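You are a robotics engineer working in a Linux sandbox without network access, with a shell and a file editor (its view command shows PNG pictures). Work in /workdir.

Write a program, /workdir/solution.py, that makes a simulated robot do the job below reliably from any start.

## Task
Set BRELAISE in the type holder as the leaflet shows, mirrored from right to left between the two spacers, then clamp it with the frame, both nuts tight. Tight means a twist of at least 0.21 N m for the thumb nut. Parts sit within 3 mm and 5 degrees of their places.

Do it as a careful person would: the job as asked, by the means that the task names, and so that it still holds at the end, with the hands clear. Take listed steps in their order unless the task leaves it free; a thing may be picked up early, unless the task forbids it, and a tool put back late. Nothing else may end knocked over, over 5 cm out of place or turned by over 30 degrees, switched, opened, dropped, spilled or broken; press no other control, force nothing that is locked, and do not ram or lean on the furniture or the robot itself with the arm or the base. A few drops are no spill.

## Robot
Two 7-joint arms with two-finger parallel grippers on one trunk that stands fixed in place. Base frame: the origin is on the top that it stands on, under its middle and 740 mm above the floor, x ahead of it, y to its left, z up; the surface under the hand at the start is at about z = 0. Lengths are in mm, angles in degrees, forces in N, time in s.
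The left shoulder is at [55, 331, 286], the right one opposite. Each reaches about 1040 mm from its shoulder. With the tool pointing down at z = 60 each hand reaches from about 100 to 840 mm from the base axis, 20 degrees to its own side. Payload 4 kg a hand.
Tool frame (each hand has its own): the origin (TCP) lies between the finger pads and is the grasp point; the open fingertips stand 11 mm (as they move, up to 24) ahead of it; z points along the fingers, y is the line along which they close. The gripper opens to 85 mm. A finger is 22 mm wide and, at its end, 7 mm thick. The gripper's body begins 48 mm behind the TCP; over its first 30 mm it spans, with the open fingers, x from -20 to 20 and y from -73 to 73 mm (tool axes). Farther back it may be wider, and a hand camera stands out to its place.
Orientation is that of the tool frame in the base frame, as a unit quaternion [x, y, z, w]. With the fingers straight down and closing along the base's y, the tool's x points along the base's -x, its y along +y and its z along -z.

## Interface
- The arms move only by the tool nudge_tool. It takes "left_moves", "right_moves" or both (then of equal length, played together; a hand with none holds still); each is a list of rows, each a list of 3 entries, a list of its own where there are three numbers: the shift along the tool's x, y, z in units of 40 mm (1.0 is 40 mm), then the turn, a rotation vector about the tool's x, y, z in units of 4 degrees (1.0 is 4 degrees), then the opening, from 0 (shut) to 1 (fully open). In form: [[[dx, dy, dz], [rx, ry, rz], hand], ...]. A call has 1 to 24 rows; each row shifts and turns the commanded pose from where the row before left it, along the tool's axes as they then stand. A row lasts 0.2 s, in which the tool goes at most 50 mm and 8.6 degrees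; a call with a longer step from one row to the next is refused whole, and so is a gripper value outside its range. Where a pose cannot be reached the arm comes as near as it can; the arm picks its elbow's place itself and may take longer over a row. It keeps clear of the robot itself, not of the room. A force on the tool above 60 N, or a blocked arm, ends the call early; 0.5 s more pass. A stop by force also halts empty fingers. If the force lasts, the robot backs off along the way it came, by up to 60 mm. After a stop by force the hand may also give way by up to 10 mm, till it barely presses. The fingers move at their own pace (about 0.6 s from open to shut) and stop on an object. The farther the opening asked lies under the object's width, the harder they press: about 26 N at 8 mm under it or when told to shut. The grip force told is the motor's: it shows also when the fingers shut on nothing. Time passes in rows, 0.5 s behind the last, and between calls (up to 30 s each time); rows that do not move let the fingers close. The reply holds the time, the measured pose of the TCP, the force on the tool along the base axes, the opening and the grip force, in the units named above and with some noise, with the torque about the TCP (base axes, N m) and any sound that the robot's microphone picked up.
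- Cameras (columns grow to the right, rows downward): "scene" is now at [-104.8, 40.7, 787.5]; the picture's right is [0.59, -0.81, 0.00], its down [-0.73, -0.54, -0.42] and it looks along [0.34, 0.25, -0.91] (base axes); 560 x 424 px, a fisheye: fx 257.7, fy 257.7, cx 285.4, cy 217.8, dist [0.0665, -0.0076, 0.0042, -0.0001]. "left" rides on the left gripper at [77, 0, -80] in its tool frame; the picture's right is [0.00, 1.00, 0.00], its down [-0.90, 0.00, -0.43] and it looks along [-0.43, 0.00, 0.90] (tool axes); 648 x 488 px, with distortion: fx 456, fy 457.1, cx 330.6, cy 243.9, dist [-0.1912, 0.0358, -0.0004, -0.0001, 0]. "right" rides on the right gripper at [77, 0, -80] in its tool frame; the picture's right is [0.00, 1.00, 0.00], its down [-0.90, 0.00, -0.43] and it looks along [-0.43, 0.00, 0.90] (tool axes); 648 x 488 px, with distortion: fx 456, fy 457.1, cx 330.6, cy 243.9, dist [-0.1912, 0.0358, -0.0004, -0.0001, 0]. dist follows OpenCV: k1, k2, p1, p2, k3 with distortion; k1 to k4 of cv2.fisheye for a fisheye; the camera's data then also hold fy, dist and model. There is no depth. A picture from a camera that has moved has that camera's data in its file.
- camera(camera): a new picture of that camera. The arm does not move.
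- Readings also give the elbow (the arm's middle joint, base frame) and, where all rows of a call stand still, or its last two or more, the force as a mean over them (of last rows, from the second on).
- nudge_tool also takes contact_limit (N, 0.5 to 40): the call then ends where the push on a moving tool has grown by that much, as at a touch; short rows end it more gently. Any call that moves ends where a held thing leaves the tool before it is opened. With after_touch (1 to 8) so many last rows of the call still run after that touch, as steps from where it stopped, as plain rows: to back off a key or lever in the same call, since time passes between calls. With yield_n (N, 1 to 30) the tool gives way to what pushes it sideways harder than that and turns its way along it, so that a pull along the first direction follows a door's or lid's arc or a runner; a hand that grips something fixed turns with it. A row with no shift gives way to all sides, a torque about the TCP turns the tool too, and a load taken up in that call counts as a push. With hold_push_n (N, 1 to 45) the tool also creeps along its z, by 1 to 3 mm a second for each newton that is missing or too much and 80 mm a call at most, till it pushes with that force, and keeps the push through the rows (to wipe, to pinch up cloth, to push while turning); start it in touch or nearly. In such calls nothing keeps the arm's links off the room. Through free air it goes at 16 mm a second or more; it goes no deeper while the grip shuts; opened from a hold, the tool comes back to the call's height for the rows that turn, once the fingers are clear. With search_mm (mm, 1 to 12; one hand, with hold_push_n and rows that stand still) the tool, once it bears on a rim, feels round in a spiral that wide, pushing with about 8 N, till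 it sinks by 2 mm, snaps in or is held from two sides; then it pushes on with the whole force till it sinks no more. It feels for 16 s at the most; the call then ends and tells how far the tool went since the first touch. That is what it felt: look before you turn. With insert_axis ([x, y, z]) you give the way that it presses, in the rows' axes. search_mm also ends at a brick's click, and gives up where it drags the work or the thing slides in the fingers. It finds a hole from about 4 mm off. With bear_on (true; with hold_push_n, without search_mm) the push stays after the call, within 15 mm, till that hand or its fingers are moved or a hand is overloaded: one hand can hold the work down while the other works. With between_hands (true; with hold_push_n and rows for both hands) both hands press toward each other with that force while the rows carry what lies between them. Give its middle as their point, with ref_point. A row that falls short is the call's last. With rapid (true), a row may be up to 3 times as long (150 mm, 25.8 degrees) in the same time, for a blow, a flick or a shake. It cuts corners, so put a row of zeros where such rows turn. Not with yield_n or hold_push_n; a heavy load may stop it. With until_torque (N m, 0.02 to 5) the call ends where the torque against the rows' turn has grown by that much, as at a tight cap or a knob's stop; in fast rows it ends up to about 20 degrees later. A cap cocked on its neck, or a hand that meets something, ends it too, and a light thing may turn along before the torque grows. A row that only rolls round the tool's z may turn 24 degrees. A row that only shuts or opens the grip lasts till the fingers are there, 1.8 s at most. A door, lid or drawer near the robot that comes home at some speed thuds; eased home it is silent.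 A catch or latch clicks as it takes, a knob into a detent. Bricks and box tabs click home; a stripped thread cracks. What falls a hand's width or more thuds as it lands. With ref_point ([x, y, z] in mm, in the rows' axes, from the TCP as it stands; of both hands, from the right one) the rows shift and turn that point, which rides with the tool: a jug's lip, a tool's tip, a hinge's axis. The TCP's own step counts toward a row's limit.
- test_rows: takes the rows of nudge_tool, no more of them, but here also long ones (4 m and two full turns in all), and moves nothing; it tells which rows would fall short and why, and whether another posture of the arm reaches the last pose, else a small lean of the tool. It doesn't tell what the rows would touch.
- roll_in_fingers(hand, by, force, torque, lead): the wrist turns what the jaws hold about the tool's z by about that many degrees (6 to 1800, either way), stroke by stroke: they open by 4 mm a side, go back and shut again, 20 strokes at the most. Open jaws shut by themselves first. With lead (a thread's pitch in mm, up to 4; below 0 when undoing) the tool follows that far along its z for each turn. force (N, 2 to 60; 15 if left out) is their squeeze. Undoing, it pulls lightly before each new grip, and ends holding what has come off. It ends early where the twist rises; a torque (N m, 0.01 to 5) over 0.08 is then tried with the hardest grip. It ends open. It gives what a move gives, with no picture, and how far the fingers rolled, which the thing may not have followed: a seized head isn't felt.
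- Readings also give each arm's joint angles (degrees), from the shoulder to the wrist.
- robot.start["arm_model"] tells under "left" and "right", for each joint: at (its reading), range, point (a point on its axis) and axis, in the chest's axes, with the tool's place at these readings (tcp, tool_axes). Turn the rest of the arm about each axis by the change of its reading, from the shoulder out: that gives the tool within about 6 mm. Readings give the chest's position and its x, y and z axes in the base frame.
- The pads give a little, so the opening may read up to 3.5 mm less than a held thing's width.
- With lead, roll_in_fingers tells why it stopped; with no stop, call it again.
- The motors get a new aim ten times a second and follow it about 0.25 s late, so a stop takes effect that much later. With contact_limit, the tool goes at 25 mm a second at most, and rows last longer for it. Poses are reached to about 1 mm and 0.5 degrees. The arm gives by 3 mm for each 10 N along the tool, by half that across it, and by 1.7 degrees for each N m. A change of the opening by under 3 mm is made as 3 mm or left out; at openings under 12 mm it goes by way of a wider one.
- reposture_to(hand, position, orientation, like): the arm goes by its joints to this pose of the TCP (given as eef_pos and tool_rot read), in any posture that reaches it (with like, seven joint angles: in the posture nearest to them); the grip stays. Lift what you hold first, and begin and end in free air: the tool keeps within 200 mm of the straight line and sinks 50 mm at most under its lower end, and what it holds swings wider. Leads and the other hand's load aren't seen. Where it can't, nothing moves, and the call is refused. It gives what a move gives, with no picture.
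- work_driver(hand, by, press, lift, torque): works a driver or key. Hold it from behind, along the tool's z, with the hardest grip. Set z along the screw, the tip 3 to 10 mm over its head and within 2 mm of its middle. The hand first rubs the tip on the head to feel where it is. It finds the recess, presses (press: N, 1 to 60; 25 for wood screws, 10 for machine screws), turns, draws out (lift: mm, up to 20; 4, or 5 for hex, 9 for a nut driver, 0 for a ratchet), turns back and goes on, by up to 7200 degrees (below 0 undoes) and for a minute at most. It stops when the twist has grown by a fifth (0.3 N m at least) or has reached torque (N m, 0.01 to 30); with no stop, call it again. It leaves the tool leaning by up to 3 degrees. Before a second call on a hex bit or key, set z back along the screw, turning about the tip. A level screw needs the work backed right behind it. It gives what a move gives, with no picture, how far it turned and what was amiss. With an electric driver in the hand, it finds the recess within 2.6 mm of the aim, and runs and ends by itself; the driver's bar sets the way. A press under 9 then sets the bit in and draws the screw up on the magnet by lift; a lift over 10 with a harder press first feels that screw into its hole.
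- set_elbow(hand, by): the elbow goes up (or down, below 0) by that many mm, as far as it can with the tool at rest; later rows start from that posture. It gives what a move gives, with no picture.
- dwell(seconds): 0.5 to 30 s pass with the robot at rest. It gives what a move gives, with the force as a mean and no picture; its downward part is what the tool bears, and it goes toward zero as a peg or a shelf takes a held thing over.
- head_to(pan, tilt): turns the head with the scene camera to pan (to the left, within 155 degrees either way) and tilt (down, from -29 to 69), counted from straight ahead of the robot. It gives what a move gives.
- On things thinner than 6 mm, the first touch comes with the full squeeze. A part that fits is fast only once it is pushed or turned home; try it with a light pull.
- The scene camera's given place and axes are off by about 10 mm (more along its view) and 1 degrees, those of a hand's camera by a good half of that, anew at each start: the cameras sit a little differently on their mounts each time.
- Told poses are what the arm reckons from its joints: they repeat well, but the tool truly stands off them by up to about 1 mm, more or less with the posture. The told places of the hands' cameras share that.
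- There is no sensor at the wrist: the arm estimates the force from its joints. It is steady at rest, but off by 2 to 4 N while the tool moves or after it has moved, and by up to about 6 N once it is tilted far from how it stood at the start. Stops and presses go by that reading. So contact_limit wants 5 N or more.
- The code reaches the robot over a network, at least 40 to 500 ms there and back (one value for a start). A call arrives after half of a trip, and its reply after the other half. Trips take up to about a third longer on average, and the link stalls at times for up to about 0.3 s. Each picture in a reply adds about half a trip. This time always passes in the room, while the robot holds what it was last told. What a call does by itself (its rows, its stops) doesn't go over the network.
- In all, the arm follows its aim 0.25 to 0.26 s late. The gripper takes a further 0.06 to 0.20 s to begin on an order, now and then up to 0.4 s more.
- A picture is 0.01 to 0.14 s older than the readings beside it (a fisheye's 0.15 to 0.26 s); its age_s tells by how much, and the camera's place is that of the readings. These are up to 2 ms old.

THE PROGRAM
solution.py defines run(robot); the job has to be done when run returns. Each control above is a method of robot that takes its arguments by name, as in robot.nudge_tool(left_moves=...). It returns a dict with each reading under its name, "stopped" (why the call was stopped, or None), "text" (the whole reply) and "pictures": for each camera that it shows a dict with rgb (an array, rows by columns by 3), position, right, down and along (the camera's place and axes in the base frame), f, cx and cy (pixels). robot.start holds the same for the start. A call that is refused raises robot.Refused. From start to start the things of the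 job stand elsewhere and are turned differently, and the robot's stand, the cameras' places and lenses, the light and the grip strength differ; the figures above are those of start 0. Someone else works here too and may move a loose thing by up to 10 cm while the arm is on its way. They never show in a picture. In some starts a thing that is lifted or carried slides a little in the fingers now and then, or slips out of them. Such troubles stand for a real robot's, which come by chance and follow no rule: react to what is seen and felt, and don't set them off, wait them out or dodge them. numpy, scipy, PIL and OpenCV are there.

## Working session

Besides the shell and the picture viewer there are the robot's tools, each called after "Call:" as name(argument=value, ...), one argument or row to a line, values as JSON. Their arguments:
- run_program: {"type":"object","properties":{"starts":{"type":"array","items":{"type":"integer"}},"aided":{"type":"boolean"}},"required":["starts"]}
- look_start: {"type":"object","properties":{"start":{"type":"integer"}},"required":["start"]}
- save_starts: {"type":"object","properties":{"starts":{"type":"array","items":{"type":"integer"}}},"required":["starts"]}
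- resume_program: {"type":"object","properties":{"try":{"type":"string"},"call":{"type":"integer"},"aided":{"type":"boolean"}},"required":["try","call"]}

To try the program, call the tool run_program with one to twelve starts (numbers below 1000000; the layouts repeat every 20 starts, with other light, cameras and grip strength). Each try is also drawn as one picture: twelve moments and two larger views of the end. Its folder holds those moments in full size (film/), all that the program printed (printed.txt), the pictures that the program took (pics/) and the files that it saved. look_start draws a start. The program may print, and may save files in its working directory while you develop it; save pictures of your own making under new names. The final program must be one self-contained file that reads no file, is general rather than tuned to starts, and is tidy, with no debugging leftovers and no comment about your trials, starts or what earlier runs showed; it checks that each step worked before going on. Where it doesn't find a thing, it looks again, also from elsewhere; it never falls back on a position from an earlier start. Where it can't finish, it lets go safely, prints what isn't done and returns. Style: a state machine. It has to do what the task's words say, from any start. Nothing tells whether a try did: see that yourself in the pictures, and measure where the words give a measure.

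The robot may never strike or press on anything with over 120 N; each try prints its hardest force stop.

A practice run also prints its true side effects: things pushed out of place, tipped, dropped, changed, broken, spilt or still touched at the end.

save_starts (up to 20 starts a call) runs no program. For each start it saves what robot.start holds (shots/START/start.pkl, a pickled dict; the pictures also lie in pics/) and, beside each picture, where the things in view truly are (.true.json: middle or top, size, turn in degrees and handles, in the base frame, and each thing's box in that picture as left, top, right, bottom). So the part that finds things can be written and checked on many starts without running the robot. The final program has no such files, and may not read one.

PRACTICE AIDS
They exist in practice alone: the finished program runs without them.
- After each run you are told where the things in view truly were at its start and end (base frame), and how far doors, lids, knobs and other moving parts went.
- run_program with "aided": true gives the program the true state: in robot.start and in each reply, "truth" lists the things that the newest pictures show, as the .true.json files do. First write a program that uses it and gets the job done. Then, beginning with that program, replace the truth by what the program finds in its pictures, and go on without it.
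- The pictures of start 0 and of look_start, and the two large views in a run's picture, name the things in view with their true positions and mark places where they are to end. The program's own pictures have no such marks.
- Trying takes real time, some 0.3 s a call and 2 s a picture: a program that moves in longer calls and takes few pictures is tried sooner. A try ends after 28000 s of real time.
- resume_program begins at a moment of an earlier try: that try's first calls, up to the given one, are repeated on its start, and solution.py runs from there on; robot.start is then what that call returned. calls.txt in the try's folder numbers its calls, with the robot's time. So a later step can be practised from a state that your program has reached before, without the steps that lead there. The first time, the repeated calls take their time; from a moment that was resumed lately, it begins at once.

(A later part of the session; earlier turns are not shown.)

```bash
cd /workdir/dev; cat p5_see.py
```

```text
# ---------------------------------------------------------------------------------------------
# Finding things in pictures
# ---------------------------------------------------------------------------------------------

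LEVEL = np.eye(3)[:2]
FAR_SIGHT = 450
first_of = itemgetter(0)


def seen_edges(view, shape, where, others=None):
    """Those of a shape's edge points that neither it nor other things hide from the camera."""
    edges = shape.edges[~shape.solid.hides(shape.edges[:, :3], apply(inv(where), [view.eye])[0])]
    if others is not None:
        edges = edges[~others.hides(apply(where, edges[:, :3]), view.eye)]
    return edges


def search(view, shape, poses, radius, step, axes=LEVEL, others=None):
    """Score and pose of the best match with the picture's edges, of poses shifted along two axes."""
    ticks = np.arange(-(radius // step), radius // step + 1) * step
    offsets = np.array([offset for offset in product(ticks, ticks) if norm(offset) <= radius])
    blur = 0.6 * step * view.scale(apply(poses[0], [shape.middle])[0])
    steps = view.steps
    if blur > 0.7:
        spot = np.ones((2 * round(blur) + 1,) * 2, np.uint8)
        steps = np.array([(cv2.dilate(image, spot) + cv2.GaussianBlur(image, (0, 0), blur)) / 2 for image in steps])
    worth = ((steps - 0.5 * steps.mean(0) - 0.12) * (view.hidden == 0)).reshape(8, -1)
    rows, columns = view.hidden.shape
    best = (-np.inf, poses[0])
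    for where in poses:
        edges = placed(where, seen_edges(view, shape, where, others))
        if len(edges) < 10:
            continue
        pixels, ahead, *moved = view.project(edges[:, :3] + np.stack(np.broadcast_arrays(0, edges[:, 3:], *axes)))
        side = np.rint(np.arctan2(*(ahead - pixels).T * [[1], [-1]]) * 8 / np.pi).astype(int) % 8
        column, row = np.rint(pixels + np.tensordot(offsets, moved - pixels, 1)).astype(int).transpose(2, 0, 1)
        score = worth[side, np.clip(row, 0, rows - 1) * columns + np.clip(column, 0, columns - 1)].mean(1)
        if score.max() > best[0]:
            best = (score.max(), shift(*offsets[score.argmax()] @ axes) @ where)
    return best


def turned(thing, angles, axis=Z, axes=np.eye(4)):
    """The poses of a thing turned about its middle."""
    pivot = pose(axes[:3, :3], thing.middle())
    return pivot @ turn(axis, angles) @ inv(pivot) @ thing.pose


def refine(view, thing, reach, prior, others=None, axes=np.eye(4)):
    """The thing with its edges fitted to the picture, and the fit. `reach` is in millimetres."""
    pivot = pose(axes[:3, :3], thing.middle())
    start = inv(pivot) @ thing.pose
    edges = seen_edges(view, thing.shape, thing.pose, others)
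    if len(edges) < 10:
        return thing, Fit(np.zeros(6), 0.0, 0, np.array(prior))
    first = max(2.0, reach * view.scale(thing.middle()))
    fit = fit_edges(lambda values: [(view, placed(pivot @ twist(values) @ start, edges))], prior,
                    np.geomspace(first, 1.5, 3 + (first > 5)).tolist() + [1.5])
    return Thing(thing.shape, pivot @ twist(fit.values) @ start), fit


def silhouette(view, thing):
    """The thing with only those of its edges that bound it in the picture."""
    points = apply(thing.pose, thing.shape.edges[:, :3])
    outer = view.at(cv2.erode(view.cover(points), np.ones((5, 5), np.uint8)), view.project(points)) == 0
    return Thing(replace(thing.shape, edges=thing.shape.edges[outer]), thing.pose)


def on_level(shift_by, turn_by, rise=0.1, tilt=0.1):
    """Prior for a thing that stands level."""
    return [shift_by, shift_by, rise, tilt, tilt, turn_by]


def blobs(mask, least):
    """The pixels (column, row) of each patch of a mask, the largest first."""
    count, labels, stats, _ = cv2.connectedComponentsWithStats(mask.astype(np.uint8))
    order = 1 + np.argsort(-stats[1:, cv2.CC_STAT_AREA])
    return [np.argwhere(labels == k)[:, ::-1] for k in order if stats[k, cv2.CC_STAT_AREA] >= least]


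def morph(mask, kind, size):
    spot = cv2.getStructuringElement(cv2.MORPH_ELLIPSE, (int(size) | 1,) * 2)
    return cv2.morphologyEx(mask.astype(np.uint8), kind, spot) > 0


def rectangle(points):
    """Level pose (x along the longer side), length and width of the least rectangle round points."""
    (x, y), (length, width), yaw = cv2.minAreaRect(np.float32(points[:, :2]))
    return flat(x, y, 0, yaw + 90 * (width > length)), max(length, width), min(length, width)


PATCH = 14
PATCH_CELLS = np.array([cell for cell in product(range(-PATCH, PATCH + 1), repeat=2) if norm(cell) <= PATCH])


def glyph_template(letter, points, blur):
    """Weights that correlate a picture's values at points of the letter's plane, and their mask."""
    width = GLYPHS[letter][0]
    mask = (np.abs(points[..., 0]) < width / 2 - 0.6) & (np.abs(points[..., 1]) < HEAD / 2 - 1.4)
    ink = sample(cv2.GaussianBlur(glyph_image(letter), (0, 0), 10 * blur), 10 * points + 200) * mask
    weights = (ink - ink.sum(-1, keepdims=True) / mask.sum(-1, keepdims=True)) * mask
    return np.float32(weights / norm(weights, axis=-1, keepdims=True)), np.float32(mask)


def correlate(values, weights, mask):
    spread = (values ** 2) @ mask.T - (values @ mask.T) ** 2 / mask.sum(-1)
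    return values @ weights.T / np.sqrt(np.maximum(spread, 0) + 0.06 ** 2 * mask.sum(-1))


@lru_cache(None)
def glyph_bank():
    """Every letter at every turn, as templates on a patch of 1 mm cells."""
    kinds, weights, masks = [], [], []
    for name, shape in LETTERS.items():
        yaws = np.arange(0, shape.period, 10)
        template = glyph_template(name, apply(turn(Z, -yaws), np.c_[PATCH_CELLS, 0 * PATCH_CELLS[:, 0]])[..., :2], 0.7)
        kinds += [(name, yaw) for yaw in yaws]
        weights.append(template[0])
        masks.append(template[1])
    return kinds, np.vstack(weights), np.vstack(masks)


def legibility(view, thing):
    """How well the picture shows this block's letter at this pose, up to 1."""
    points = np.array(list(product(np.arange(-11, 11.1, 0.5), repeat=2)))
    where = apply(thing.pose, np.c_[points, np.full(len(points), RELIEF)])
    pixels = view.project(where)
    weights, mask = glyph_template(thing.shape.name, points, 0.9 / view.scale(thing.middle()))
    if view.shows(pixels)[mask > 0].mean() < 0.93:
        return 0.0
    return float(correlate(sample(view.balanced[..., 1], pixels)[None], weights[None], mask[None])[0, 0])


def glyph_matches(view, plane, cells):
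    """Likely letters centred on cells (mm) of a plane: for each place, the best few with their poses."""
    low, high = cells.min(0) - PATCH, cells.max(0) + PATCH
    x, y = np.meshgrid(np.arange(low[0], high[0] + 1), np.arange(low[1], high[1] + 1), indexing="ij")
    pixels = view.project(apply(plane, np.c_[x.ravel(), y.ravel(), np.zeros(x.size)]))
    smooth = cv2.GaussianBlur(view.balanced[..., 1], (0, 0), 0.3 * view.scale(plane[:3, 3]))
    image = sample(smooth, pixels).reshape(x.shape)
    around = cells[:, None] - low + PATCH_CELLS
    kinds, weights, masks = glyph_bank()
    score = correlate(image[around[..., 0], around[..., 1]], weights, masks)
    places = []
    while score.max() > 0.62:
        away = norm(cells - cells[score.max(1).argmax()], axis=1)
        near, options = np.where((away < 8)[:, None], score, 0), {}
        for kind in np.argsort(-near.max(0))[:30]:
            name, yaw = kinds[kind]
            if near[:, kind].max() > near.max() - 0.2 and name not in options:
                options[name] = Thing(LETTERS[name], plane @ flat(*cells[near[:, kind].argmax()], -RELIEF, yaw))
        places.append(list(options.values()))
        score[away < 12] = 0
    return places


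def read_letters(view, floor_at):
    """The upright letter blocks in view."""
    found, height = [], RELIEF + TRAY_FLOOR / 2
    size = 9 * view.focal[0] / view.eye[2]
    for pixels in blobs(morph(morph(view.colours["brass"], cv2.MORPH_OPEN, 3), cv2.MORPH_DILATE, size), 4 * size ** 2):
        ground = view.ground(pixels, height)
        ground = ground[norm(ground - view.eye, axis=1) < FAR_SIGHT]
        if len(ground) < 100:
            continue
        plane = shift(*ground.mean(0))
        cells = np.unique(np.rint(ground - plane[:3, 3])[:, :2].astype(int), axis=0)
        for options in glyph_matches(view, plane, cells):
            fitted = []
            for thing in options:
                top = apply(thing.pose, [(0, 0, RELIEF)])[0]
                thing.pose = shift(*view.ground(view.project(top), floor_at(top) + RELIEF)[0] - top) @ thing.pose
                fitted.append(refine(view, thing, 1.2, on_level(2, 8))[0])
            thing = max(fitted, key=lambda option: legibility(view, option))
            around = view.project(apply(thing.pose, ring(0, RELIEF, 15, 24)[:, :3]))
            if legibility(view, thing) > 0.82 and view.shows(around).all():
                found.append(thing)
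    return found


def fit_region(view, shape, colour, height, near, radius):
    """Pose of a level rectangular thing that covers most of a colour and least of the bare table."""
    size = np.ptp(shape.corners, axis=0)[:2]
    cell = 2.5
    ticks = np.arange(-1, 1, cell / (radius + norm(size) / 2)) * (radius + norm(size) / 2)
    grid = np.stack([*np.meshgrid(ticks, ticks), np.full((len(ticks),) * 2, height)], -1)
    bare = view.colours["mat"] | view.colours["blue" if colour != "blue" else "table"]
    worth = view.colours[colour] - 1.0 * bare - 0.3 * view.colours["table"] - 0.01 * (view.hidden == 0)
    image = np.float32(view.at(worth, view.project(grid + [*near[:2], 0])))
    beyond = norm(grid[..., :2], axis=-1) > radius
    best = (0.0, None)
    for yaw in range(0, 180, 2):
        spin = cv2.getRotationMatrix2D((len(ticks) / 2,) * 2, yaw, 1)
        score = cv2.blur(cv2.warpAffine(image, spin, image.shape), tuple(np.rint(size / cell).astype(int)))
        row, column = np.unravel_index(np.where(beyond, -1, score).argmax(), score.shape)
        if score[row, column] > best[0]:
            best = (score[row, column], Thing(shape, flat(*near[:2], 0, yaw) @ shift(ticks[column], ticks[row])))
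    return best


def find_holder(view, mask):
    """Score and pose of the holder, found by its orange handle within a mask."""
    best = (0.0, None)
    least = 250 * (view.focal[0] / view.eye[2]) ** 2
    for patch in blobs(morph(view.colours["orange"] & mask, cv2.MORPH_CLOSE, 5), least)[:14]:
        handle, length, _ = rectangle(view.ground(patch, HANDLE_HEIGHT))
        for side in (-90, 90) if abs(length - 67) < 3 + 4 / view.scale(handle[:3, 3]) else ():
            poses = handle @ turn(Z, side + np.arange(-15, 15.1, 0.75)) @ shift(y=-HANDLE_PLACE)
            score, where = search(view, HOLDER, poses, 3.5, 1.1)
            best = max(best, (score, Thing(HOLDER, where)), key=first_of)
    return best


def find_leaflet(view):
    printed = (cv2.blur(np.minimum(view.steps.max(0) * 2, 1), (25, 25)) > 0.5)
    paper = printed & (cv2.blur(view.balanced[..., 0], (25, 25)) > 0.75)
    best = (0.1, None)
    for x, y in product(range(400, 720, 70), range(-700, 701, 70)):
        if view.at(paper, view.project([x - 25, y, 130])):
            poses = [flat(x, y, 0, yaw) for yaw in range(-126, -53, 6)]
            rough = Thing(LEAFLET, search(view, LEAFLET, poses, 52, 10)[1])
            score, where = search(view, LEAFLET, turned(rough, range(-4, 5, 2)), 12, 4)
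            best = max(best, (score, Thing(LEAFLET, where)), key=first_of)
    if best[1]:
        where = refine(view, best[1], 8, on_level(15, 3, 8, 0.7))[0].pose
        return Thing(LEAFLET, flat(*where[:2, 3], 0, yaw_of(where)))
    return None


def read_scene(view):
    """The table's outline and the large things on it, roughly, from the head's picture."""
    near = view.project(list(product(range(-40, 620, 12), range(-420, 421, 12), [0])))
    view.white = np.float32(table_colour(sample(view.rgb, near[view.shows(near)])))
    leaflet = find_leaflet(view)
    if leaflet:
        view.hide(apply(leaflet.pose, LEAFLET.edges[:, :3]), 2)
    bare = [view.ground(patch, 0)[:, :2]
            for patch in blobs(morph(view.colours["table"] | view.colours["mat"], cv2.MORPH_OPEN, 7), 150)]
    bare = np.vstack([patch for patch in bare if (np.abs(patch - [250, 0]) < [300, 520]).all(1).any()])
    table = cv2.convexHull(np.float32(bare[(np.abs(bare - [300, 0]) < [480, 950]).all(1)]))[:, 0]
    on_table = view.cover(np.c_[table, 0 * table[:, 0]], 4) > 0

    def places(colour, height, least):
        mask = morph(morph(view.colours[colour] & on_table, cv2.MORPH_OPEN, 3), cv2.MORPH_CLOSE, 9)
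        return [view.ground(patch, height).mean(0) for patch in blobs(mask, least)]

    found = [leaflet, find_holder(view, on_table)[1]]
    found += [fit_region(view, CLOTH_TRAY, "pink", 30, place, 110)[1] for place in places("pink", 30, 40)[:1]]
    trays, frames = places("blue", 8, 400)[:2], places("red", 22, 50)[:1]
    for place in trays:
        shape = CLAMP_TRAY if any(norm(place - frame) < 130 for frame in frames) else TYPE_TRAY
        found.append(fit_region(view, shape, "blue", 8, place, 70)[1])
    return table, [thing for thing in found if thing]


BLOCK_RESTS = [np.eye(4), turn(Y, 90), turn(X, END_LEAN), turn(X, 180)]


def odd_patches(view, known):
    """The pixels of patches, about a block in size, that stand out from what lies round them."""
    scale = view.focal[0] / view.eye[2]
    small = cv2.resize(np.uint8(np.clip(150 * view.balanced ** 0.7, 0, 255)), None, fx=0.25, fy=0.25,
                       interpolation=cv2.INTER_AREA)
    around = cv2.resize(cv2.medianBlur(small, int(19 * scale) | 1), view.hidden.shape[::-1])
    odd = np.abs(150 * view.balanced ** 0.7 - around).max(2) > 16
    odd &= ~view.colours["blue"] & ~view.colours["mat"] & (view.hidden == 0) & (known == 0)
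    odd = morph(morph(odd, cv2.MORPH_CLOSE, 3), cv2.MORPH_OPEN, 6 * scale)
    return blobs(odd, 110 * scale ** 2)


def identify(view, patch, floor_at, others):
    """The nut, spacer or unread block that a patch shows, or None."""
    middle = view.ground(patch, 14).mean(0)
    share = {name: view.at(view.colours[name], patch).mean() for name in ("brass", "black", "pink", "red")}
    if share["brass"] > 0.3:
        options = list(product(UNREAD, BLOCK_RESTS))
    else:
        options = [(SPACER, rest) for rest in BLOCK_RESTS] + [(NUT, np.eye(4))] * int(share["black"] > 0.4)
    if share["pink"] + share["red"] > 0.3:
        return None
    spread = np.clip(np.ptp(view.ground(patch, 14), axis=0).max() / 2 - 6, 9, 24)
    base = shift(*middle[:2], floor_at(middle))
    rough = []
    for shape, rest in options:
        yaws = [0] if shape is NUT else range(0, 360 if abs(rest[2, 2]) < 0.5 else 180, 12)
        rough.append((*search(view, shape, base @ turn(Z, yaws) @ shape.lying(rest), spread, 2, others=others), shape))
    best = (0.24, None)
    for _, where, shape in sorted(rough, key=first_of)[-5:]:
        thing = Thing(shape, where)
        thing, fit = refine(view, thing, 2, on_level(2, 8) if thing.upright() else on_level(2, 8, 1, 3), others)
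        cover = view.cover(thing.corners(), 1)
        fills = view.at(cover, patch).sum() / cover.sum()
        if fit.matched > 0.55 and fills > 0.38 and clear_of_borders(view, thing) and enclosed(view, thing, others):
            best = max(best, (plainness(view, thing, others) + 0.04 * thing.upright(), thing), key=first_of)
    return best[1]


def centred(in_hand, planned):
    """A part's pose in the tool frame once the jaws have squared it up."""
    x, _, z, _, pitch, _ = untwist(in_hand @ inv(planned))
    return shift(x, 0, z) @ turn(Y, pitch) @ planned


def see_held(view, held):
    """The held part with its pose in the tool frame fitted to the picture, or None if it doesn't show."""
    expected = Thing(held.shape, view.tool @ held.pose)
    kept, close = refine(view, expected, 1.5, [1, 0.3, 0.03, 0.4, 0.1, 0.4], axes=view.tool)
    poses = turned(expected, range(-30, 31, 3), Y, view.tool)
    where = search(view, held.shape, poses, 9, 0.6, view.tool[:3, [X, Z]].T)[1]
    slid, free = refine(view, Thing(held.shape, where), 0.8, [2, 0.3, 2, 0.4, 3, 0.4], axes=view.tool)
    far = norm(slid.middle() - kept.middle()) > 2.5 or gap(slid.pose, kept.pose)[1] > 4
    seen, fit = (slid, free) if free.matched > close.matched + (0.02 if far else 0.15) else (kept, close)
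    return Thing(held.shape, inv(view.tool) @ seen.pose) if fit.matched > 0.45 else None


def clear_of_borders(view, thing):
    return not (view.cover(thing.corners(), 2) & view.hidden).any()


def enclosed(view, thing, others):
    """Whether the picture shows edges on every side of a thing."""
    edges = placed(thing.pose, seen_edges(view, silhouette(view, thing).shape, thing.pose, others))
    pixels, _, step = find_edges(view, edges, 1.5)
    sector = (np.arctan2(*(pixels - view.project(thing.middle())).T) * 3 / np.pi % 6).astype(int)
    return len(edges) > 10 and all((step[sector == k] > 4).mean() > 0.3 for k in range(6) if (sector == k).sum() > 2)


def plainness(view, thing, others=None):
    return search(view, thing.shape, [thing.pose], 0, 0.1, others=others)[0]


def in_view(view, thing, others=None):
    """The share of a thing's near side that the picture shows."""
    whole = seen_edges(view, thing.shape, thing.pose)
    points = apply(thing.pose, seen_edges(view, thing.shape, thing.pose, others)[:, :3])
    return view.shows(view.project(points)).sum() / max(len(whole), 1)
```

```bash
cd /workdir/dev; cat p6_bench.py
```

```text
# ---------------------------------------------------------------------------------------------
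# What is known of the table
# ---------------------------------------------------------------------------------------------

TRAY_COLOURS = {TYPE_TRAY: ("blue", 7), CLAMP_TRAY: ("blue", 10), CLOTH_TRAY: ("pink", 30)}
SCENE_DOUBT = 35.0


class Bench:
    """The large things, the loose parts, and the parts already mounted on the holder."""

    def __init__(self, table, large):
        self.table = table
        self.large = {thing.shape: Thing(thing.shape, thing.pose, SCENE_DOUBT) for thing in large}
        self.rough = {thing.shape: thing.pose for thing in large}
        self.loose = []
        self.mounted = []   # with their poses on the holder
        self.row_proved = False
        self.cells = np.array([(x, y, 12.0) for x, y in product(range(-150, 720, 30), range(-900, 901, 30))
                               if self.on_table((x, y), 10)])
        self.unseen = np.ones(len(self.cells), bool)

    @property
    def holder(self):
        return self.large[HOLDER]

    def on_holder(self):
        return [Thing(part.shape, self.holder.pose @ part.pose) for part in self.mounted]

    def things(self, but=(), mounted=True):
        return [thing for thing in [*self.large.values(), *self.loose, *self.on_holder() * mounted] if thing not in but]

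    def in_the_way(self):
        """The loose parts that lie on top of the holder or in its channel, the leftmost first."""
        space = Boxes([(self.holder.pose @ shift(z=40), (248, 52, 40))])
        found = [part for part in self.loose if space.distance(apply(part.pose, part.shape.edges[:, :3])).min() < 0]
        return sorted(found, key=lambda part: (inv(self.holder.pose) @ part.pose)[0, 3])

    def doubtful_beside(self, parts):
        """The trays that only the head has seen and that may stand close to one of these parts."""
        corners = np.vstack([part.corners() for part in parts])
        return [tray for tray in self.large.values() if tray.shape in TRAY_COLOURS and tray.doubt > 6
                and Boxes(tray.boxes(tray.doubt)).distance(corners).min() < 30]

    def unmount(self, index, missing):
        """Count the parts from this index on as loose again, except for the missing ones."""
        self.loose += [part for k, part in enumerate(self.on_holder()) if k >= index and k not in missing]
        del self.mounted[index:]
        self.row_proved &= index >= len(ROW)
        self.forget_seen()

    def boxes(self, but=(), extra=()):
        """The things as obstacles, each grown by its doubt."""
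        return Boxes([box for thing in [*self.things(but), *extra] for box in thing.boxes(thing.doubt)])

    def screens(self, but=(), mounted=True):
        """The things as they hide one another."""
        return Boxes([box for thing in self.things(but, mounted) for box in thing.boxes()] or [slab(1, 1, -2, -1)])

    def on_table(self, point, margin=0.0):
        return cv2.pointPolygonTest(self.table, (float(point[0]), float(point[1])), True) > margin

    def floor_at(self, point):
        """The height of what a part would stand on at a point."""
        floors = [(HOLDER, CHANNEL_LENGTH, CHANNEL_WIDTH, CHANNEL_FLOOR), (HOLDER, 244, 46, HOLDER_TOP),
                  (HOLDER, 250, 78, 8), (TYPE_TRAY, 200, 190, TRAY_FLOOR), (CLAMP_TRAY, 270, 150, TRAY_FLOOR)]
        for shape, length, width, height in floors:
            if shape in self.large:
                x, y, _ = np.abs(apply(inv(self.large[shape].pose), [point])[0])
                if x < length / 2 and y < width / 2:
                    return height
        return 0.0

    def spots(self, room, near, but=()):
        """Well spaced points of bare table with this much room, those near the given points first."""
        points = np.array([(x, y, 20.0) for x, y in product(range(220, 600, 20), range(-500, 600, 20))
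                           if self.on_table((x, y), 90)])
        points = points[self.boxes(but).distance(points, room + 1) > room]
        chosen = []
        for point in points[np.argsort(cdist(points[:, :2], np.array(near)[:, :2]).sum(1))]:
            if all(norm(point - other) > 55 for other in chosen):
                chosen.append(point)
        return chosen

    def next_unseen(self, near):
        """The middle of the unseen patch of table that is nearest to a point, or None."""
        cells = self.cells[self.unseen]
        if not len(cells):
            return None
        nearest = cells[norm(cells - near, axis=1).argmin()]
        self.unseen &= norm(self.cells - nearest, axis=1) > 45
        return cells[norm(cells - nearest, axis=1) < 110].mean(0)

    def forget_seen(self):
        self.unseen[:] = True

    def again(self, part):
        """The same part as the newest picture shows it, if it is still in its place."""
        seen = self.overlaps(part, self.loose)
        if seen and seen.shape is part.shape:
            poses = seen.pose @ turn(Z, range(0, 360, part.shape.period))
            seen.pose = poses[norm(poses[:, :3, :3] - part.pose[:3, :3], axis=(1, 2)).argmin()]
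            distance, angle = gap(seen.pose, part.pose)
            if distance < 8 and angle < 12:
                return seen
        return None

    def update(self, view):
        """Take in a picture from a hand."""
        if LEAFLET in self.large:
            view.hide(apply(self.large[LEAFLET].pose, LEAFLET.edges[:, :3]), 8)
        self.see_holder(view)
        for shape in TRAY_COLOURS:
            if shape in self.large:
                self.see_tray(view, self.large[shape])
        self.adjust_rough()
        self.see_loose(view)
        shown = view.shows(view.project(self.cells[:, None] + ring(0, 0, 28, 8)[:, :3])).all(1)
        self.unseen &= ~(shown & (norm(self.cells - view.eye, axis=1) < FAR_SIGHT - 50))

    def see_tray(self, view, tray):
        colour, height = TRAY_COLOURS[tray.shape]
        if in_view(view, tray) < 0.2 or norm(tray.middle() - view.eye) > 550:
            return
        others = self.screens([tray])
        plain = view
        if colour == "blue":
            plain = view.only(colour)
            plain.hide(apply(self.holder.pose, corners_of(HOLDER.boxes[:2])))

        def fitted(thing, reach, prior):
            seen, fit = refine(plain, silhouette(view, thing) if colour == "blue" else thing, reach, prior, others)
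            return Thing(tray.shape, level(seen.pose)), fit

        if tray.doubt < 6:
            seen, fit = fitted(tray, 2.5, on_level(0.3, 0.2, 0.1, 0.02))
            if fit.matched > 0.3 or fit.shown < 30:
                tray.pose = seen.pose if fit.matched > 0.5 else tray.pose
                return
        score, rough = fit_region(view, tray.shape, colour, height, tray.middle(), 70)
        options = []
        for side in (0, 90) if score > 0.3 else ():
            where = search(plain, tray.shape, turned(rough, side + np.arange(-8, 9)), 20, 2, others=others)[1]
            seen, fit = fitted(Thing(tray.shape, where), 5, on_level(4, 2, 0.1, 0.02))
            options.append((fit.matched * (in_view(view, seen) > 0.55), seen))
        matched, seen = max(options, key=first_of, default=(0, None))
        if matched > 0.45:
            tray.pose, tray.doubt = seen.pose, 1.0

    def assembly(self):
        """The holder together with its letters and frame, which still show when little else of it does."""
        marks = [placed(part.pose, part.shape.edges[part.shape.edges[:, 2] > (FACE if part.shape in ROW else 0)])
                 for part in self.mounted if part.shape is not NUT]
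        boxes = [box for part in self.mounted for box in part.boxes()]
        return replace(HOLDER, boxes=HOLDER.boxes + boxes, edges=np.vstack([HOLDER.edges, *marks]))

    def see_holder(self, view):
        """Fit the holder where it was, or else find it anew."""
        holder = self.holder
        shape = self.assembly() if self.row_proved else HOLDER
        others = self.screens([holder], mounted=not self.row_proved)
        share = in_view(view, Thing(shape, holder.pose), others) * (norm(holder.middle() - view.eye) < FAR_SIGHT)
        if not holder.doubt:
            if share < 0.15:
                return
            for reach in (0, 4):
                where = search(view, shape, turned(holder, np.linspace(-0.3, 0.3, 1 + reach) * reach), reach, 0.7,
                               others=others)[1]
                seen, fit = refine(view, Thing(shape, where), 1.5, on_level(1.5, 0.6, 0.4), others)
                if fit.matched > 0.5:
                    if fit.spread[:2].max() < 0.3:
                        holder.pose = level(seen.pose)
                    return
        score, seen = find_holder(view, view.hidden == 0)
        if score > 0.15:
            seen, fit = refine(view, Thing(shape, seen.pose), 2.0, on_level(2, 1))
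            if fit.matched > 0.5 and in_view(view, seen) > 0.6:
                holder.pose, holder.doubt = level(seen.pose), 0.0
                return
        if share > 0.4:
            holder.doubt = max(holder.doubt, 12.0)

    def adjust_rough(self):
        """Shift what only the head has seen by the head's error at the nearest thing a hand has seen."""
        known = [shape for shape in self.rough if self.large[shape].doubt < 6]
        for shape in self.rough.keys() - {HOLDER, *known} if known else ():
            near = min(known, key=lambda other: apart(self.rough[other], self.rough[shape]))
            error = self.large[near].pose[:2, 3] - self.rough[near][:2, 3]
            if norm(error) < 1.5 * SCENE_DOUBT:
                self.large[shape].pose, self.large[shape].doubt = shift(*error) @ self.rough[shape], 12.0

    def see_loose(self, view):
        """Find the loose parts in view, and forget those that are gone."""
        found = [thing for thing in read_letters(view, self.floor_at) if self.free_standing(thing)]
        found += self.find_frame(view)
        for thing in self.loose:
            if thing.shape is not FRAME and not self.overlaps(thing, found):
                found += self.follow(view, thing)
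        unseen = [thing for thing in self.loose
                  if not self.overlaps(thing, found) and not self.plainly_shows(view, thing)]
        solid = found + unseen + self.on_holder() + [self.holder]
        known = np.zeros_like(view.hidden)
        for thing in solid + [self.large[shape] for shape in self.large if shape is CLOTH_TRAY]:
            for box in thing.boxes(1 + thing.doubt / 2):
                view.cover(corners_of([box]), 1, known)
        screens = Boxes([box for thing in solid for box in thing.boxes()])
        for patch in odd_patches(view, known)[:8]:
            middle = view.ground(patch, 14).mean(0)
            if self.on_table(middle) and norm(middle - view.eye) < FAR_SIGHT:
                thing = identify(view, patch, self.floor_at, screens)
                if thing and not self.overlaps(thing, found + unseen) and self.free_standing(thing):
                    found.append(thing)
        for thing in found:
            thing.doubt = norm(thing.middle() - view.eye) / 400
        self.loose = found + unseen
        for shape in (SPACER, NUT):
            alike = sorted((thing for thing in self.loose if thing.shape is shape), key=lambda thing: not thing.upright())
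            for surplus in alike[max(2 - sum(part.shape is shape for part in self.mounted), 0):]:
                if not surplus.upright():
                    self.loose.remove(surplus)

    def plainly_shows(self, view, thing):
        margin = apply(shift(*thing.middle()), ring(0, 8, 24, 16)[:, :3])
        return (norm(thing.middle() - view.eye) < FAR_SIGHT - 50 and view.shows(view.project(margin)).all()
                and in_view(view, thing, self.screens([thing])) > 0.7)

    def free_standing(self, thing):
        return self.on_table(thing.middle()) and not self.overlaps(thing, self.on_holder())

    @staticmethod
    def overlaps(thing, others):
        """The one among others that stands in the same place, or None."""
        return next((other for other in others if (other.shape is FRAME) == (thing.shape is FRAME)
                     and norm(other.middle() - thing.middle()) < 11 + 200 * (thing.shape is FRAME)), None)

    def follow(self, view, thing):
        """A known part, refitted, if it still shows where it was."""
        others = self.screens([thing])
        if in_view(view, thing, others) < 0.6 or norm(thing.middle() - view.eye) > FAR_SIGHT:
            return []
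        if thing.upright():
            thing = Thing(thing.shape, shift(z=self.floor_at(thing.middle())) @ level(thing.pose))
        where = search(view, thing.shape, turned(thing, (-4, 0, 4)), 3, 1, others=others)[1]
        prior = on_level(1.5, 4) if thing.upright() else on_level(1.5, 4, 0.5, 2)
        seen, fit = refine(view, Thing(thing.shape, where), 1.2, prior, others)
        if thing.shape.name in LETTERS and thing.upright():
            return [seen] if legibility(view, seen) > 0.8 else []
        return [seen] if fit.matched > 0.55 and enclosed(view, seen, others) else []

    def see_mounted(self, view, index):
        """Measure a mounted part's pose on the holder. Returns whether the picture shows it in its place."""
        parts, axes = self.on_holder(), self.holder.pose
        shape = parts.pop(index).shape
        place = place_of(index).pose
        others = Boxes([box for other in [self.holder, *parts] for box in other.boxes()])
        if shape is NUT:
            where = search(view, shape, [axes @ shift(z=6) @ place], 8, 0.5, np.array([(0, 0, 1), (0.1, 0, 0)]), others)[1]
            prior, limits = [0.3, 0.3, 2, 0.1, 0.1, 0.1], [2, 2, 14, 2, 2, 2]
        elif shape is FRAME:
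            where, prior, limits = axes @ place, [1, 1, 2, 1, 1, 0.5], [2, 2, 1.8, 3, 0.8, 1]
        else:
            where = search(view, shape, [axes @ place], 3.5, 0.5, axes[:3, [X, Y]].T * [[1], [0.2]], others)[1]
            prior, limits = [1, 0.4, 0.1, 0.1, 0.1, 1], [4, 1.5, 1, 2, 2, 5]
        seen, fit = refine(view, Thing(shape, where), 2 if shape is FRAME else 0.8, prior, others, axes)
        there = legibility(view, seen) > 0.75 if shape.name in LETTERS else fit.matched > 0.45 and fit.shown > 25
        if there and (np.abs(untwist(inv(axes @ place) @ seen.pose)) < limits).all():
            self.mounted[index] = Thing(shape, inv(axes) @ seen.pose)
            return True
        return False

    def find_frame(self, view):
        mask = morph(view.colours["red"], cv2.MORPH_OPEN, 3)
        if mask.sum() < 1500 * (view.focal[0] / view.eye[2]) ** 2 or any(part.shape is FRAME for part in self.mounted):
            return []
        middle = np.median(view.ground(np.argwhere(mask)[::7, ::-1], 20), 0)
        options = []
        lies = [(FRAME_REST if self.floor_at(middle) == TRAY_FLOOR else 0, 0.05, 0.03), (12, 8, 4), (32, 8, 4)]
        for bottom, *freedom in lies if self.on_table(middle) else ():
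            _, frame = fit_region(view, FRAME, "red", bottom + FRAME_THICKNESS, middle, 110)
            if frame:
                frame.pose = search(view, FRAME, shift(z=bottom) @ turned(frame, np.arange(-2, 2.1, 0.5)), 8, 1.3)[1]
                frame, fit = refine(view, frame, 2.5, on_level(3, 2, *freedom))
                options.append((fit.matched, frame))
                if fit.matched > 0.7:
                    break
        matched, frame = max(options, key=first_of, default=(0, None))
        return [frame] if matched > 0.6 and in_view(view, frame) > 0.62 else []


def level(where):
    """The same place, standing level on the table."""
    return flat(*where[:2, 3], 0, yaw_of(where))
```

```bash
cd /workdir/dev; cat p8_hands.py p9_job.py
```

```text
# ---------------------------------------------------------------------------------------------
# Skills of the working hand
# ---------------------------------------------------------------------------------------------

SAFE_HEIGHT = 52.0      # above every part that may lie about unseen
UNSEEN_PARTS = Thing(Shape("unseen", [slab(3000, 3000, 0, 34)], None), np.eye(4))
NUT_TORQUE, NUT_LEAD = 0.4, 1.0
UNSEEN_ROOM = Boxes([slab(400, 1600, 0, 280, x=560)])


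class Hands:
    """One arm works while the other is parked beside the table."""

    def __init__(self, robot):
        self.link = Link(robot)
        self.arms = left, right = [Arm(self.link, name) for name in ("left", "right")]
        left.other, right.other = right, left
        self.arm = left
        self.bench = None
        self.held = None    # the part in the fingers, with its pose in the tool frame
        self.sure = True    # the newest picture showed how it sits there
        self.looks = []     # where the camera stood when it looked for something

    def hold(self, part):
        self.held = part
        self.arm.load = part and load_spheres(part.shape, part.pose)

    def holds(self):
        return self.held is not None and self.arm.width() > 6

    def aloft(self, arm, tool):
        """A pose, raised until hand and load clear what may lie on the table."""
        spheres = hand_spheres(round(max(arm.opening, arm.width()), 1))
        spheres = spheres if arm.load is None else np.vstack([spheres, arm.load])
        lowest = (apply(tool, spheres[:, :3])[:, 2] - spheres[:, 3]).min()
        return shift(z=max(SAFE_HEIGHT - lowest, 0)) @ tool

    def rise(self, arm):
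        """Go straight up into the clear, as far as the arm can."""
        tool = self.aloft(arm, arm.aim)
        why = arm.line(tool, step=14) if tool[2, 3] > arm.aim[2, 3] + 1 else None
        arm.expect(why != "out of reach" and why)

    def go(self, tool, arm=None):
        """Rise, travel and come down to a pose."""
        arm = arm or self.arm
        distance, angle = gap(arm.aim, tool)
        if distance > 20 or angle > 12:
            self.rise(arm)
            arm.travel(self.aloft(arm, tool), self.bench.boxes(extra=[UNSEEN_PARTS]))
        arm.move(tool)

    def park(self, arm):
        if arm.parked:
            return
        if self.bench:
            self.go(arm.parking, arm)
        else:
            arm.move(shift(z=max(350 - arm.aim[2, 3], 0)) @ arm.aim)
            arm.travel(arm.parking, UNSEEN_ROOM)
        arm.parked = True

    def engage(self, arm):
        self.park(arm.other)
        self.arm, arm.parked = arm, False
        if not arm.camera.calibrated:
            self.calibrate()
        return arm

    def calibrate(self):
        """Find the place of the hand's camera from its fingers, seen against bare table."""
        arm, boxes = self.arm, self.bench.boxes(extra=[UNSEEN_PARTS])
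        for x, y, _ in self.bench.spots(70, [arm.shoulder + [400, 0, 0], self.bench.holder.middle()])[:8]:
            tools = shift(x, y, 105) @ turn(Z, range(0, 360, 30)) @ DOWN @ shift(55)
            angles, fits = arm.inverse(tools)
            for k in np.argsort(strain(angles) + np.abs(angles - arm.angles()).max(1)):
                if fits[k] and arm.room(angles[k], boxes, FULL_OPENING) > 0:
                    self.go(tools[k])
                    shots = []
                    for opening in (FULL_OPENING, 38):
                        arm.grip(opening, 4)
                        shots.append((self.link.picture(arm.name), arm.width()))
                    if arm.camera.calibrate(shots):
                        return
                    break
        raise Trouble(f"the {arm.name} camera doesn't show its fingers plainly")

    def survey(self, pan, tilt):
        """The head's view of the table."""
        self.link.call("head_to", pan=pan, tilt=tilt)
        self.link.call("dwell", seconds=0.5)
        picture = self.link.picture("scene")
        view = View(picture, told_pose(picture))
        view.hide_capsules(self.arm.body() + self.arm.capsules() + self.arm.other.capsules())
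        return view

    def observe(self):
        """Take a picture with the working hand, and bring what is known up to date."""
        arm = self.arm
        view = arm.camera.view(self.link.picture(arm.name), arm.pose(), arm.width())
        view.hide_capsules(arm.body() + arm.other.capsules())
        if self.held:
            seen = see_held(view, self.held)
            self.sure = seen is not None
            self.hold(seen or self.held)
            for box in Thing(self.held.shape, view.tool @ self.held.pose).boxes(0.5):
                view.hide(corners_of([box]))
        self.bench.update(view)
        return view

    def look_at(self, point, distance=320):
        """Observe a point from a side not tried before. Returns the view, or None if no camera gets one."""
        leans = [np.eye(4)] + [turn(Z, side) @ turn(Y, tilt) @ turn(Z, -side)
                               for tilt in (18, 36) for side in range(0, 360, 45)]
        turns = np.vstack([lean @ turn(Z, range(0, 360, 20)) @ DOWN for lean in leans])
        options = []
        for arm in self.arms:
            cameras = turns @ arm.camera.mount
            sights = cameras[:, :3, :3] @ [0, -0.12, 1]
            eyes = point - distance * sights
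            tools = turns.copy()
            tools[:, :3, 3] = eyes - cameras[:, :3, 3]
            angles, fits = arm.inverse(tools)
            cost = 0.5 * np.abs(angles - arm.angles()).max(1) + tilt_of(tools) + 300 * (1 + sights[:, 2])
            cost += strain(angles) + 60 * (arm is not self.arm) + 1000 * (sights[:, 2] > -0.7)
            if self.looks:
                cost += np.maximum(130 - cdist(eyes, self.looks), 0).sum(1)
            options += [(cost[k], arm, tools[k], angles[k], eyes[k]) for k in np.flatnonzero(fits & (cost < 1000))]
        boxes = self.bench.boxes(extra=[UNSEEN_PARTS])
        for _, arm, tool, angles, eye in sorted(options, key=first_of):
            sight = np.linspace(eye, point, 30)
            open_sight = min((to_segment(sight, a, b) - radius).min() for a, b, radius in arm.body()) > 15
            if open_sight and arm.room(angles, boxes, FULL_OPENING) > 5:
                self.engage(arm)
                arm.opening = FULL_OPENING
                self.go(tool)
                self.looks.append(eye)
                return self.observe()
        return None

    def tool_for(self, where):
        """The tool's pose that puts the held part at a pose on the holder."""
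        return self.bench.holder.pose @ where @ inv(self.held.pose)

    def miss(self, where):
        """How the held part stands off a pose on the holder, along and about the holder's axes."""
        return untwist(inv(self.bench.holder.pose @ where) @ self.arm.pose() @ self.held.pose)

    def align(self, where, tolerance):
        """Bring the held part to a pose on the holder, by pictures and the arm's readings."""
        for _ in range(3):
            self.arm.move(self.tool_for(where), step=10)
            before = self.tool_for(where)
            self.watch()
            if max(gap(before, self.tool_for(where))) < 1.5:
                break
        self.steer(where, tolerance)

    def watch(self):
        """Observe while mounting a part; both it and the holder have to show."""
        self.observe()
        if self.bench.holder.doubt:
            raise Trouble("the type holder isn't where it was")
        if not self.sure:
            raise Trouble(f"the {name_of(self.held.shape)} doesn't sit right in the fingers")

    def steer(self, where, tolerance):
        """Make up for what the arm falls short of a pose on the holder."""
        goal = self.bench.holder.pose @ where
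        for _ in range(4):
            miss = self.miss(where)
            if (np.abs(miss) < tolerance).all():
                return
            self.arm.move(goal @ twist(-0.7 * miss) @ inv(goal) @ self.arm.aim)

    def shift_by(self, x=0.0, y=0.0, z=0.0):
        """Shift gently along the holder's axes; the arm gives way to what it meets."""
        total = self.bench.holder.pose[:3, :3] @ [x, y, z]
        self.arm.expect(self.arm.line(shift(*total) @ self.arm.aim, 2.5))

    def lower(self, depth, wiggle):
        """Go straight down, or down a helix of this radius to feel for a close fit."""
        count, start = int(np.ceil(depth / (0.35 if wiggle else 2.5))), self.arm.aim
        helix = [shift(wiggle * np.cos(k), wiggle * np.sin(k), -depth * k / count) @ start for k in range(1, count)]
        self.arm.expect(self.arm.follow(helix + [shift(z=-depth) @ start]))

    def roll(self, degrees):
        """Turn a nut clockwise with the fingers. Returns whether the twist rose to the tightening torque."""
        arm = self.arm
        reply = self.link.call("roll_in_fingers", hand=arm.name, by=degrees, force=15, torque=NUT_TORQUE, lead=NUT_LEAD)
        arm.aim, arm.opening = arm.pose(), arm.width()
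        return "torque asked" in (reply["stopped"] or "")

    def release(self, spare):
        """Open the fingers a little and draw back along them."""
        arm = self.arm
        arm.grip(arm.width() + spare, 3)
        self.hold(None)
        why = arm.line(arm.aim @ shift(z=-HOVER), step=14)
        arm.expect(why != "out of reach" and why)

    def retreat(self):
        """Leave an awkward posture for an easy one, high above the table."""
        arm = self.arm
        outward = (arm.aim[:3, 3] - arm.shoulder) * [1, 1, 0]
        spot = arm.shoulder * [1, 1, 0] + outward / norm(outward) * np.clip(norm(outward), 380, 560)
        arm.line(shift(z=max(130 - arm.aim[2, 3], 0)) @ arm.aim, step=14)
        ready = flat(*spot[:2], 330, np.degrees(np.arctan2(outward[1], outward[0])) + 180) @ DOWN
        arm.reposture(arm.inverse(ready)[0])


# ---------------------------------------------------------------------------------------------
# The job, as a state machine
# ---------------------------------------------------------------------------------------------

STEPS = [*ROW, FRAME, NUT, NUT]
MOST_TROUBLES, MOST_STATES = 12, 260    # in any one step, before the job is given up
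LOOKS = 4                               # a part counts as missing once so many views don't show it
WIGGLES = (0.0, 0.0, 1.3, 2.2)


class State(Enum):
    SURVEY = auto()         # find the table and the large things with the head
    CHOOSE = auto()         # decide what to do next
    SEARCH = auto()         # look for the next part with a hand's camera
    APPROACH = auto()       # go above a part and look at it closely
    GRASP = auto()
    SET_DOWN = auto()       # stand the held part on a clear spot, to take it anew
    SET_BLOCK = auto()
    LAY_FRAME = auto()
    START_NUT = auto()
    CHECK = auto()          # see that the part just let go sits in its place
    PROOFREAD = auto()      # read the whole row before it is clamped
    TIGHTEN = auto()
    RECOVER = auto()
    FINISH = auto()
    DONE = auto()


class Job:
    """Each state is a method that returns the next state. Any trouble leads to RECOVER."""

    def __init__(self, robot):
        self.robot = robot
        self.hands = Hands(robot)
        self.bench = self.planner = self.move = None
        self.last_seen = None           # where the search for the next part begins
        self.nuts = {}                  # for the step of each started nut: the twists that it still has to bear
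        self.inspected = set()
        self.troubles, self.states = Counter(), Counter()
        self.given_up = False

    def run(self, state=State.SURVEY):
        while state is not State.DONE:
            self.states[self.step] += 1
            if self.states[self.step] > MOST_STATES or self.troubles[self.step] > MOST_TROUBLES:
                self.given_up = True
            if self.given_up and state is not State.FINISH and not self.hands.holds():
                state = State.FINISH
            try:
                state = getattr(self, state.name.lower())()
            except (Trouble, self.robot.Refused) as trouble:
                print(f"{state.name}: {trouble}")
                self.troubles[self.step] += 1
                state = State.FINISH if self.given_up else State.RECOVER

    @property
    def step(self):
        return len(self.bench.mounted) if self.bench else 0

    @property
    def place(self):
        """The part of this step, at its pose on the holder."""
        return place_of(self.step)

    @property
    def goal(self):
        """The same in the base frame."""
        return Thing(self.place.shape, self.bench.holder.pose @ self.place.pose)

    def survey(self):
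        hands = self.hands
        for arm in hands.arms:
            hands.park(arm)
        for pan, tilt in ((0, 62), (25, 58), (-25, 58), (0, 48), (50, 62), (-50, 62)):
            table, things = read_scene(hands.survey(pan, tilt))
            if any(thing.shape is HOLDER for thing in things):
                self.bench = hands.bench = Bench(table, things)
                self.planner = Planner(self.bench, hands.arms)
                return State.CHOOSE
        raise Trouble("the type holder isn't to be seen")

    def choose(self):
        bench = self.bench
        self.move = None
        if bench.holder.doubt:
            self.hands.look_at(bench.holder.middle(), 290)
            return State.CHOOSE
        if any(self.nuts.values()):
            return State.TIGHTEN
        if self.step == len(STEPS):
            return State.FINISH
        if self.step == len(ROW) and not bench.row_proved:
            return State.PROOFREAD
        parts, goal, strays = self.candidates(), self.goal, bench.in_the_way()
        if strays:
            parts, goal = strays[:1], goal if len(strays) == 1 and strays[0] in parts else None
        if not parts:
            return State.SEARCH
        for tray in bench.doubtful_beside(parts + [self.goal]):
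            if tray.shape not in self.inspected:
                self.inspected.add(tray.shape)
                self.hands.look_at(tray.middle(), 330)
                return State.CHOOSE
        self.move = self.planner.best_move(parts, goal, self.hands.arm)
        return State.APPROACH

    def candidates(self):
        """The loose parts that may be the one for this step."""
        shape = self.place.shape
        parts = [part for part in self.bench.loose if part.shape is shape]
        if not parts and shape.name in LETTERS:
            parts = [part for part in self.bench.loose if part.shape in UNREAD and not part.upright()]
        return parts

    def search(self):
        bench = self.bench
        home = bench.large.get(TYPE_TRAY if self.place.shape in ROW else CLAMP_TRAY, bench.holder)
        point = bench.next_unseen(home.middle() if self.last_seen is None else self.last_seen)
        if point is None:
            bench.forget_seen()
            raise Trouble(f"the {name_of(self.place.shape)} isn't to be seen")
        self.hands.look_at(point)
        return State.CHOOSE

    def approach(self):
        move, hands = self.move, self.hands
        self.last_seen = move.part.middle()
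        arm = hands.engage(move.arm)
        arm.opening = move.opening
        hands.go(move.tool() @ shift(z=-HOVER))
        hands.observe()
        part = self.bench.again(move.part)
        if not part:
            self.bench.forget_seen()
            return State.CHOOSE
        move.part = part
        clearance = self.planner.clearance(arm, move.tool(), move.grasp.width, move.opening, self.bench.boxes([part]))
        return State.GRASP if clearance > -0.3 else State.CHOOSE

    def grasp(self):
        move, hands, arm = self.move, self.hands, self.hands.arm
        tool = move.tool()
        arm.move(tool @ shift(z=-32), step=14)
        if arm.line(tool, step=5, contact_limit=10):
            raise Trouble(f"the fingers met something beside the {name_of(move.part.shape)}")
        arm.grip(0)
        if not -5 < arm.width() - move.grasp.width < 3 + 3 * (move.part.shape in UNREAD):
            raise Trouble(f"the fingers missed the {name_of(move.part.shape)}")
        self.bench.loose.remove(move.part)
        hands.hold(Thing(move.part.shape, centred(inv(arm.pose()) @ move.part.pose, inv(move.grasp.tool))))
        arm.move(raised(arm.aim, move.part), step=12)
        if not move.mounts:
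            return State.SET_DOWN
        return {FRAME: State.LAY_FRAME, NUT: State.START_NUT}.get(move.part.shape, State.SET_BLOCK)

    def set_down(self):
        hands, arm = self.hands, self.hands.arm
        wanted = self.step < len(STEPS) and hands.held.shape is self.place.shape
        ways = self.planner.mountings(self.goal) if wanted else []
        goal = None
        for _ in range(4):
            part = Thing(hands.held.shape, arm.pose() @ hands.held.pose)
            grasp = Grasp(inv(hands.held.pose), arm.width(), 0)
            if goal and self.bench.boxes().distance(goal.corners()).min() > 20:
                break
            goal = self.planner.stage(arm, part, grasp, ways, self.planner.rests(part))
            if not goal:
                raise Trouble(f"there is no room to set down the {name_of(part.shape)}")
            hands.go(raised(goal.pose @ grasp.tool, goal))
            hands.observe()
        tool = goal.pose @ inv(hands.held.pose)
        arm.move(shift(z=14) @ tool, step=14)
        arm.line(shift(z=-1.5) @ tool, step=3, contact_limit=8)
        self.bench.loose.append(goal)
        self.last_seen = goal.middle()
        hands.release(12)
        hands.observe()
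        return State.CHOOSE

    def set_block(self):
        """Lower the block into the channel a little to the left of its place, and slide it up to the row."""
        hands, place, row = self.hands, self.place, self.bench.mounted
        last = self.step == len(ROW) - 1
        space = (3.0 if last else 5.0) + (max(place_of(self.step - 1).pose[0, 3] - row[-1].pose[0, 3], 0) if row else 0)
        beside = shift(-space) @ place.pose
        hands.go(hands.tool_for(shift(z=CARRY_HEIGHT - CHANNEL_FLOOR) @ beside))
        hands.watch()
        hands.align(shift(z=HOLDER_TOP + 4 - CHANNEL_FLOOR) @ beside, [1.2, 0.35, 1.2, 1, 1.5, 0.7])
        if not pads_clear(hands.held):
            raise Trouble(f"the {name_of(place.shape)} has slid in the fingers")
        if last:
            hands.shift_by(x=space + 1.2)
        for wiggle in WIGGLES:
            hands.lower(9, wiggle)
            if hands.arm.lag()[2] < 2:
                break
            hands.shift_by(z=9)
        else:
            raise Trouble(f"the {name_of(place.shape)} doesn't go into the channel")
        miss = hands.miss(place.pose)
        hands.shift_by(x=(0 if last else 2.5) - miss[0], z=1.5 - miss[2])
        hands.shift_by(z=-3)
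        if np.abs(hands.miss(place.pose)[:3]).max() > 3:
            raise Trouble(f"the {name_of(place.shape)} doesn't seat")
        return self.let_go(9)

    def lay_frame(self):
        """Lower the frame onto the studs, over the heads of the blocks, and onto their shoulders."""
        hands, place = self.hands, self.place
        tolerance = [0.5, 0.35, 1.2, 0.7, 0.5, 0.2]
        heights = [STUD_TOP + 3 - HOLDER_TOP, 14, 6, 0]
        hands.go(hands.tool_for(shift(z=35) @ place.pose))
        hands.watch()
        hands.align(shift(z=heights[0]) @ place.pose, tolerance)
        for high, low in zip(heights, heights[1:]):
            for wiggle in WIGGLES:
                hands.lower(hands.miss(place.pose)[2] - low + (low == 0), wiggle)
                hands.watch()
                miss = hands.miss(shift(z=low) @ place.pose)
                if miss[2] + STUD_PLACE * np.radians(abs(miss[4])) < 2.5:
                    break
                hands.shift_by(z=high - low)
                hands.align(shift(z=high) @ place.pose, tolerance)
            else:
                raise Trouble("the frame doesn't go down")
        return self.let_go(12)

    def start_nut(self):
        """Set the nut on its stud and give it a first turn."""
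        hands, arm, bench = self.hands, self.hands.arm, self.bench
        _, tool = self.planner.rolling(arm, self.goal.pose, mounting_grasps(NUT)[0], bench.boxes())
        spin = yaw_of(inv(bench.holder.pose) @ tool @ hands.held.pose)
        over = shift(z=STUD_TOP + 3 - self.place.pose[2, 3]) @ self.place.pose @ turn(Z, spin)
        hands.go(hands.tool_for(shift(z=20) @ over))
        hands.watch()
        hands.align(over, [0.5, 0.5, 1.2, 1, 1, 9])
        if gap(hands.held.pose, inv(mounting_grasps(NUT)[0].tool))[0] > 4 or tilt_of(arm.aim) > 3:
            raise Trouble("the nut has slid in the fingers")
        hands.shift_by(z=-6)
        if arm.lag()[2] < 1:
            hands.shift_by(z=-4)
        hands.roll(3 * 144)
        return self.let_go(2)

    def let_go(self, spare):
        self.bench.mounted.append(self.place)
        self.hands.release(spare)
        return State.CHECK

    def missing(self, steps, first_view=None):
        """The mounted parts, among those of these steps, that no view shows in their places."""
        bench, steps = self.bench, list(steps)
        for look in range(LOOKS):
            middle = np.mean([bench.on_holder()[step].middle() for step in steps], 0)
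            view = first_view if first_view and not look else self.hands.look_at(middle, 200 + 5 * len(steps))
            if view and not bench.holder.doubt:
                steps = [step for step in steps if not bench.see_mounted(view, step)]
            if not steps:
                break
        return steps

    def check(self):
        bench, step = self.bench, self.step - 1
        part = bench.on_holder()[step]
        self.move = None
        if self.missing([step], self.hands.observe()):
            bench.unmount(step, [step])
            self.last_seen = part.middle()
            raise Trouble(f"the {name_of(part.shape)} isn't in its place")
        if part.shape is NUT:
            self.nuts = {**dict.fromkeys(self.nuts, 1), step: 2}
        self.last_seen = None
        bench.forget_seen()
        return State.CHOOSE

    def proofread(self):
        missing = self.missing(range(1, len(ROW) - 1))
        if missing:
            self.bench.unmount(missing[0], missing)
            raise Trouble(f"the {name_of(ROW[missing[0]])} isn't in its place")
        self.bench.row_proved = True
        return State.CHOOSE

    def tighten(self):
        """Turn a nut until it bears the tightening torque, and see that it then lies on the frame."""
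        hands, bench = self.hands, self.bench
        step = max(step for step, twists in self.nuts.items() if twists)
        arm, tool = self.planner.roller(bench.on_holder()[step], hands.arm)
        hands.engage(arm)
        arm.opening = 2 * NUT_RADIUS + 14
        hands.go(shift(z=HOVER) @ tool)
        before = bench.on_holder()[step].pose
        if not bench.see_mounted(hands.observe(), step) or bench.holder.doubt:
            if self.missing([step]):
                self.nuts.pop(step)
                bench.unmount(step, [step])
                raise Trouble("the nut has come off its stud")
            hands.engage(arm)
            arm.opening = 2 * NUT_RADIUS + 14
            hands.go(shift(z=HOVER) @ tool)
        height = bench.mounted[step].pose[2, 3] - place_of(step).pose[2, 3]
        stud = bench.holder.pose @ shift(z=max(height, 0)) @ place_of(step).pose
        tool = shift(*stud[:3, 3] - before[:3, 3]) @ tool
        arm.move(shift(z=22) @ tool, step=14)
        arm.expect(arm.line(tool, step=5, contact_limit=10))
        twisted = hands.roll(10 * 144)
        hands.release(2)
        if twisted and self.nuts[step] == 1 and height > 2.5:
            raise Trouble("the nut binds before it reaches the frame")
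        self.nuts[step] = self.nuts[step] - 1 if twisted else 2
        return State.CHOOSE

    def recover(self):
        hands, arm = self.hands, self.hands.arm
        if not self.bench:
            return State.SURVEY
        if self.move:
            self.planner.failed += [(arm, self.move.tool()), (arm, arm.aim)]
        self.move = None
        arm.follow([arm.aim] * 3)
        if hands.held and not hands.holds():
            self.last_seen = arm.aim[:3, 3]
            self.bench.forget_seen()
            hands.hold(None)
        if not hands.held and arm.aim[2, 3] < 85:
            hands.release(9)
        hands.rise(arm)
        if np.abs(arm.angles() - arm.inverse(arm.aim, arm.angles())[0]).max() > 30 or not arm.inverse(arm.aim)[1]:
            hands.retreat()
        hands.observe()
        return State.SET_DOWN if hands.held else State.CHOOSE

    def finish(self):
        hands, arm = self.hands, self.hands.arm
        for shape in STEPS[self.step:]:
            print(f"Not done: the {name_of(shape)} isn't mounted")
        for _ in filter(None, self.nuts.values()):
            print("Not done: a nut isn't tight")
        try:
            if hands.holds():
                arm.line(shift(z=-arm.aim[2, 3]) @ arm.aim, step=5, contact_limit=8)
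            if hands.holds() or arm.aim[2, 3] < 85:
                hands.release(9)
            hands.park(arm)
        except (Trouble, self.robot.Refused):
            arm.line(shift(z=100) @ arm.aim)
        return State.DONE


def run(robot):
    Job(robot).run()
```

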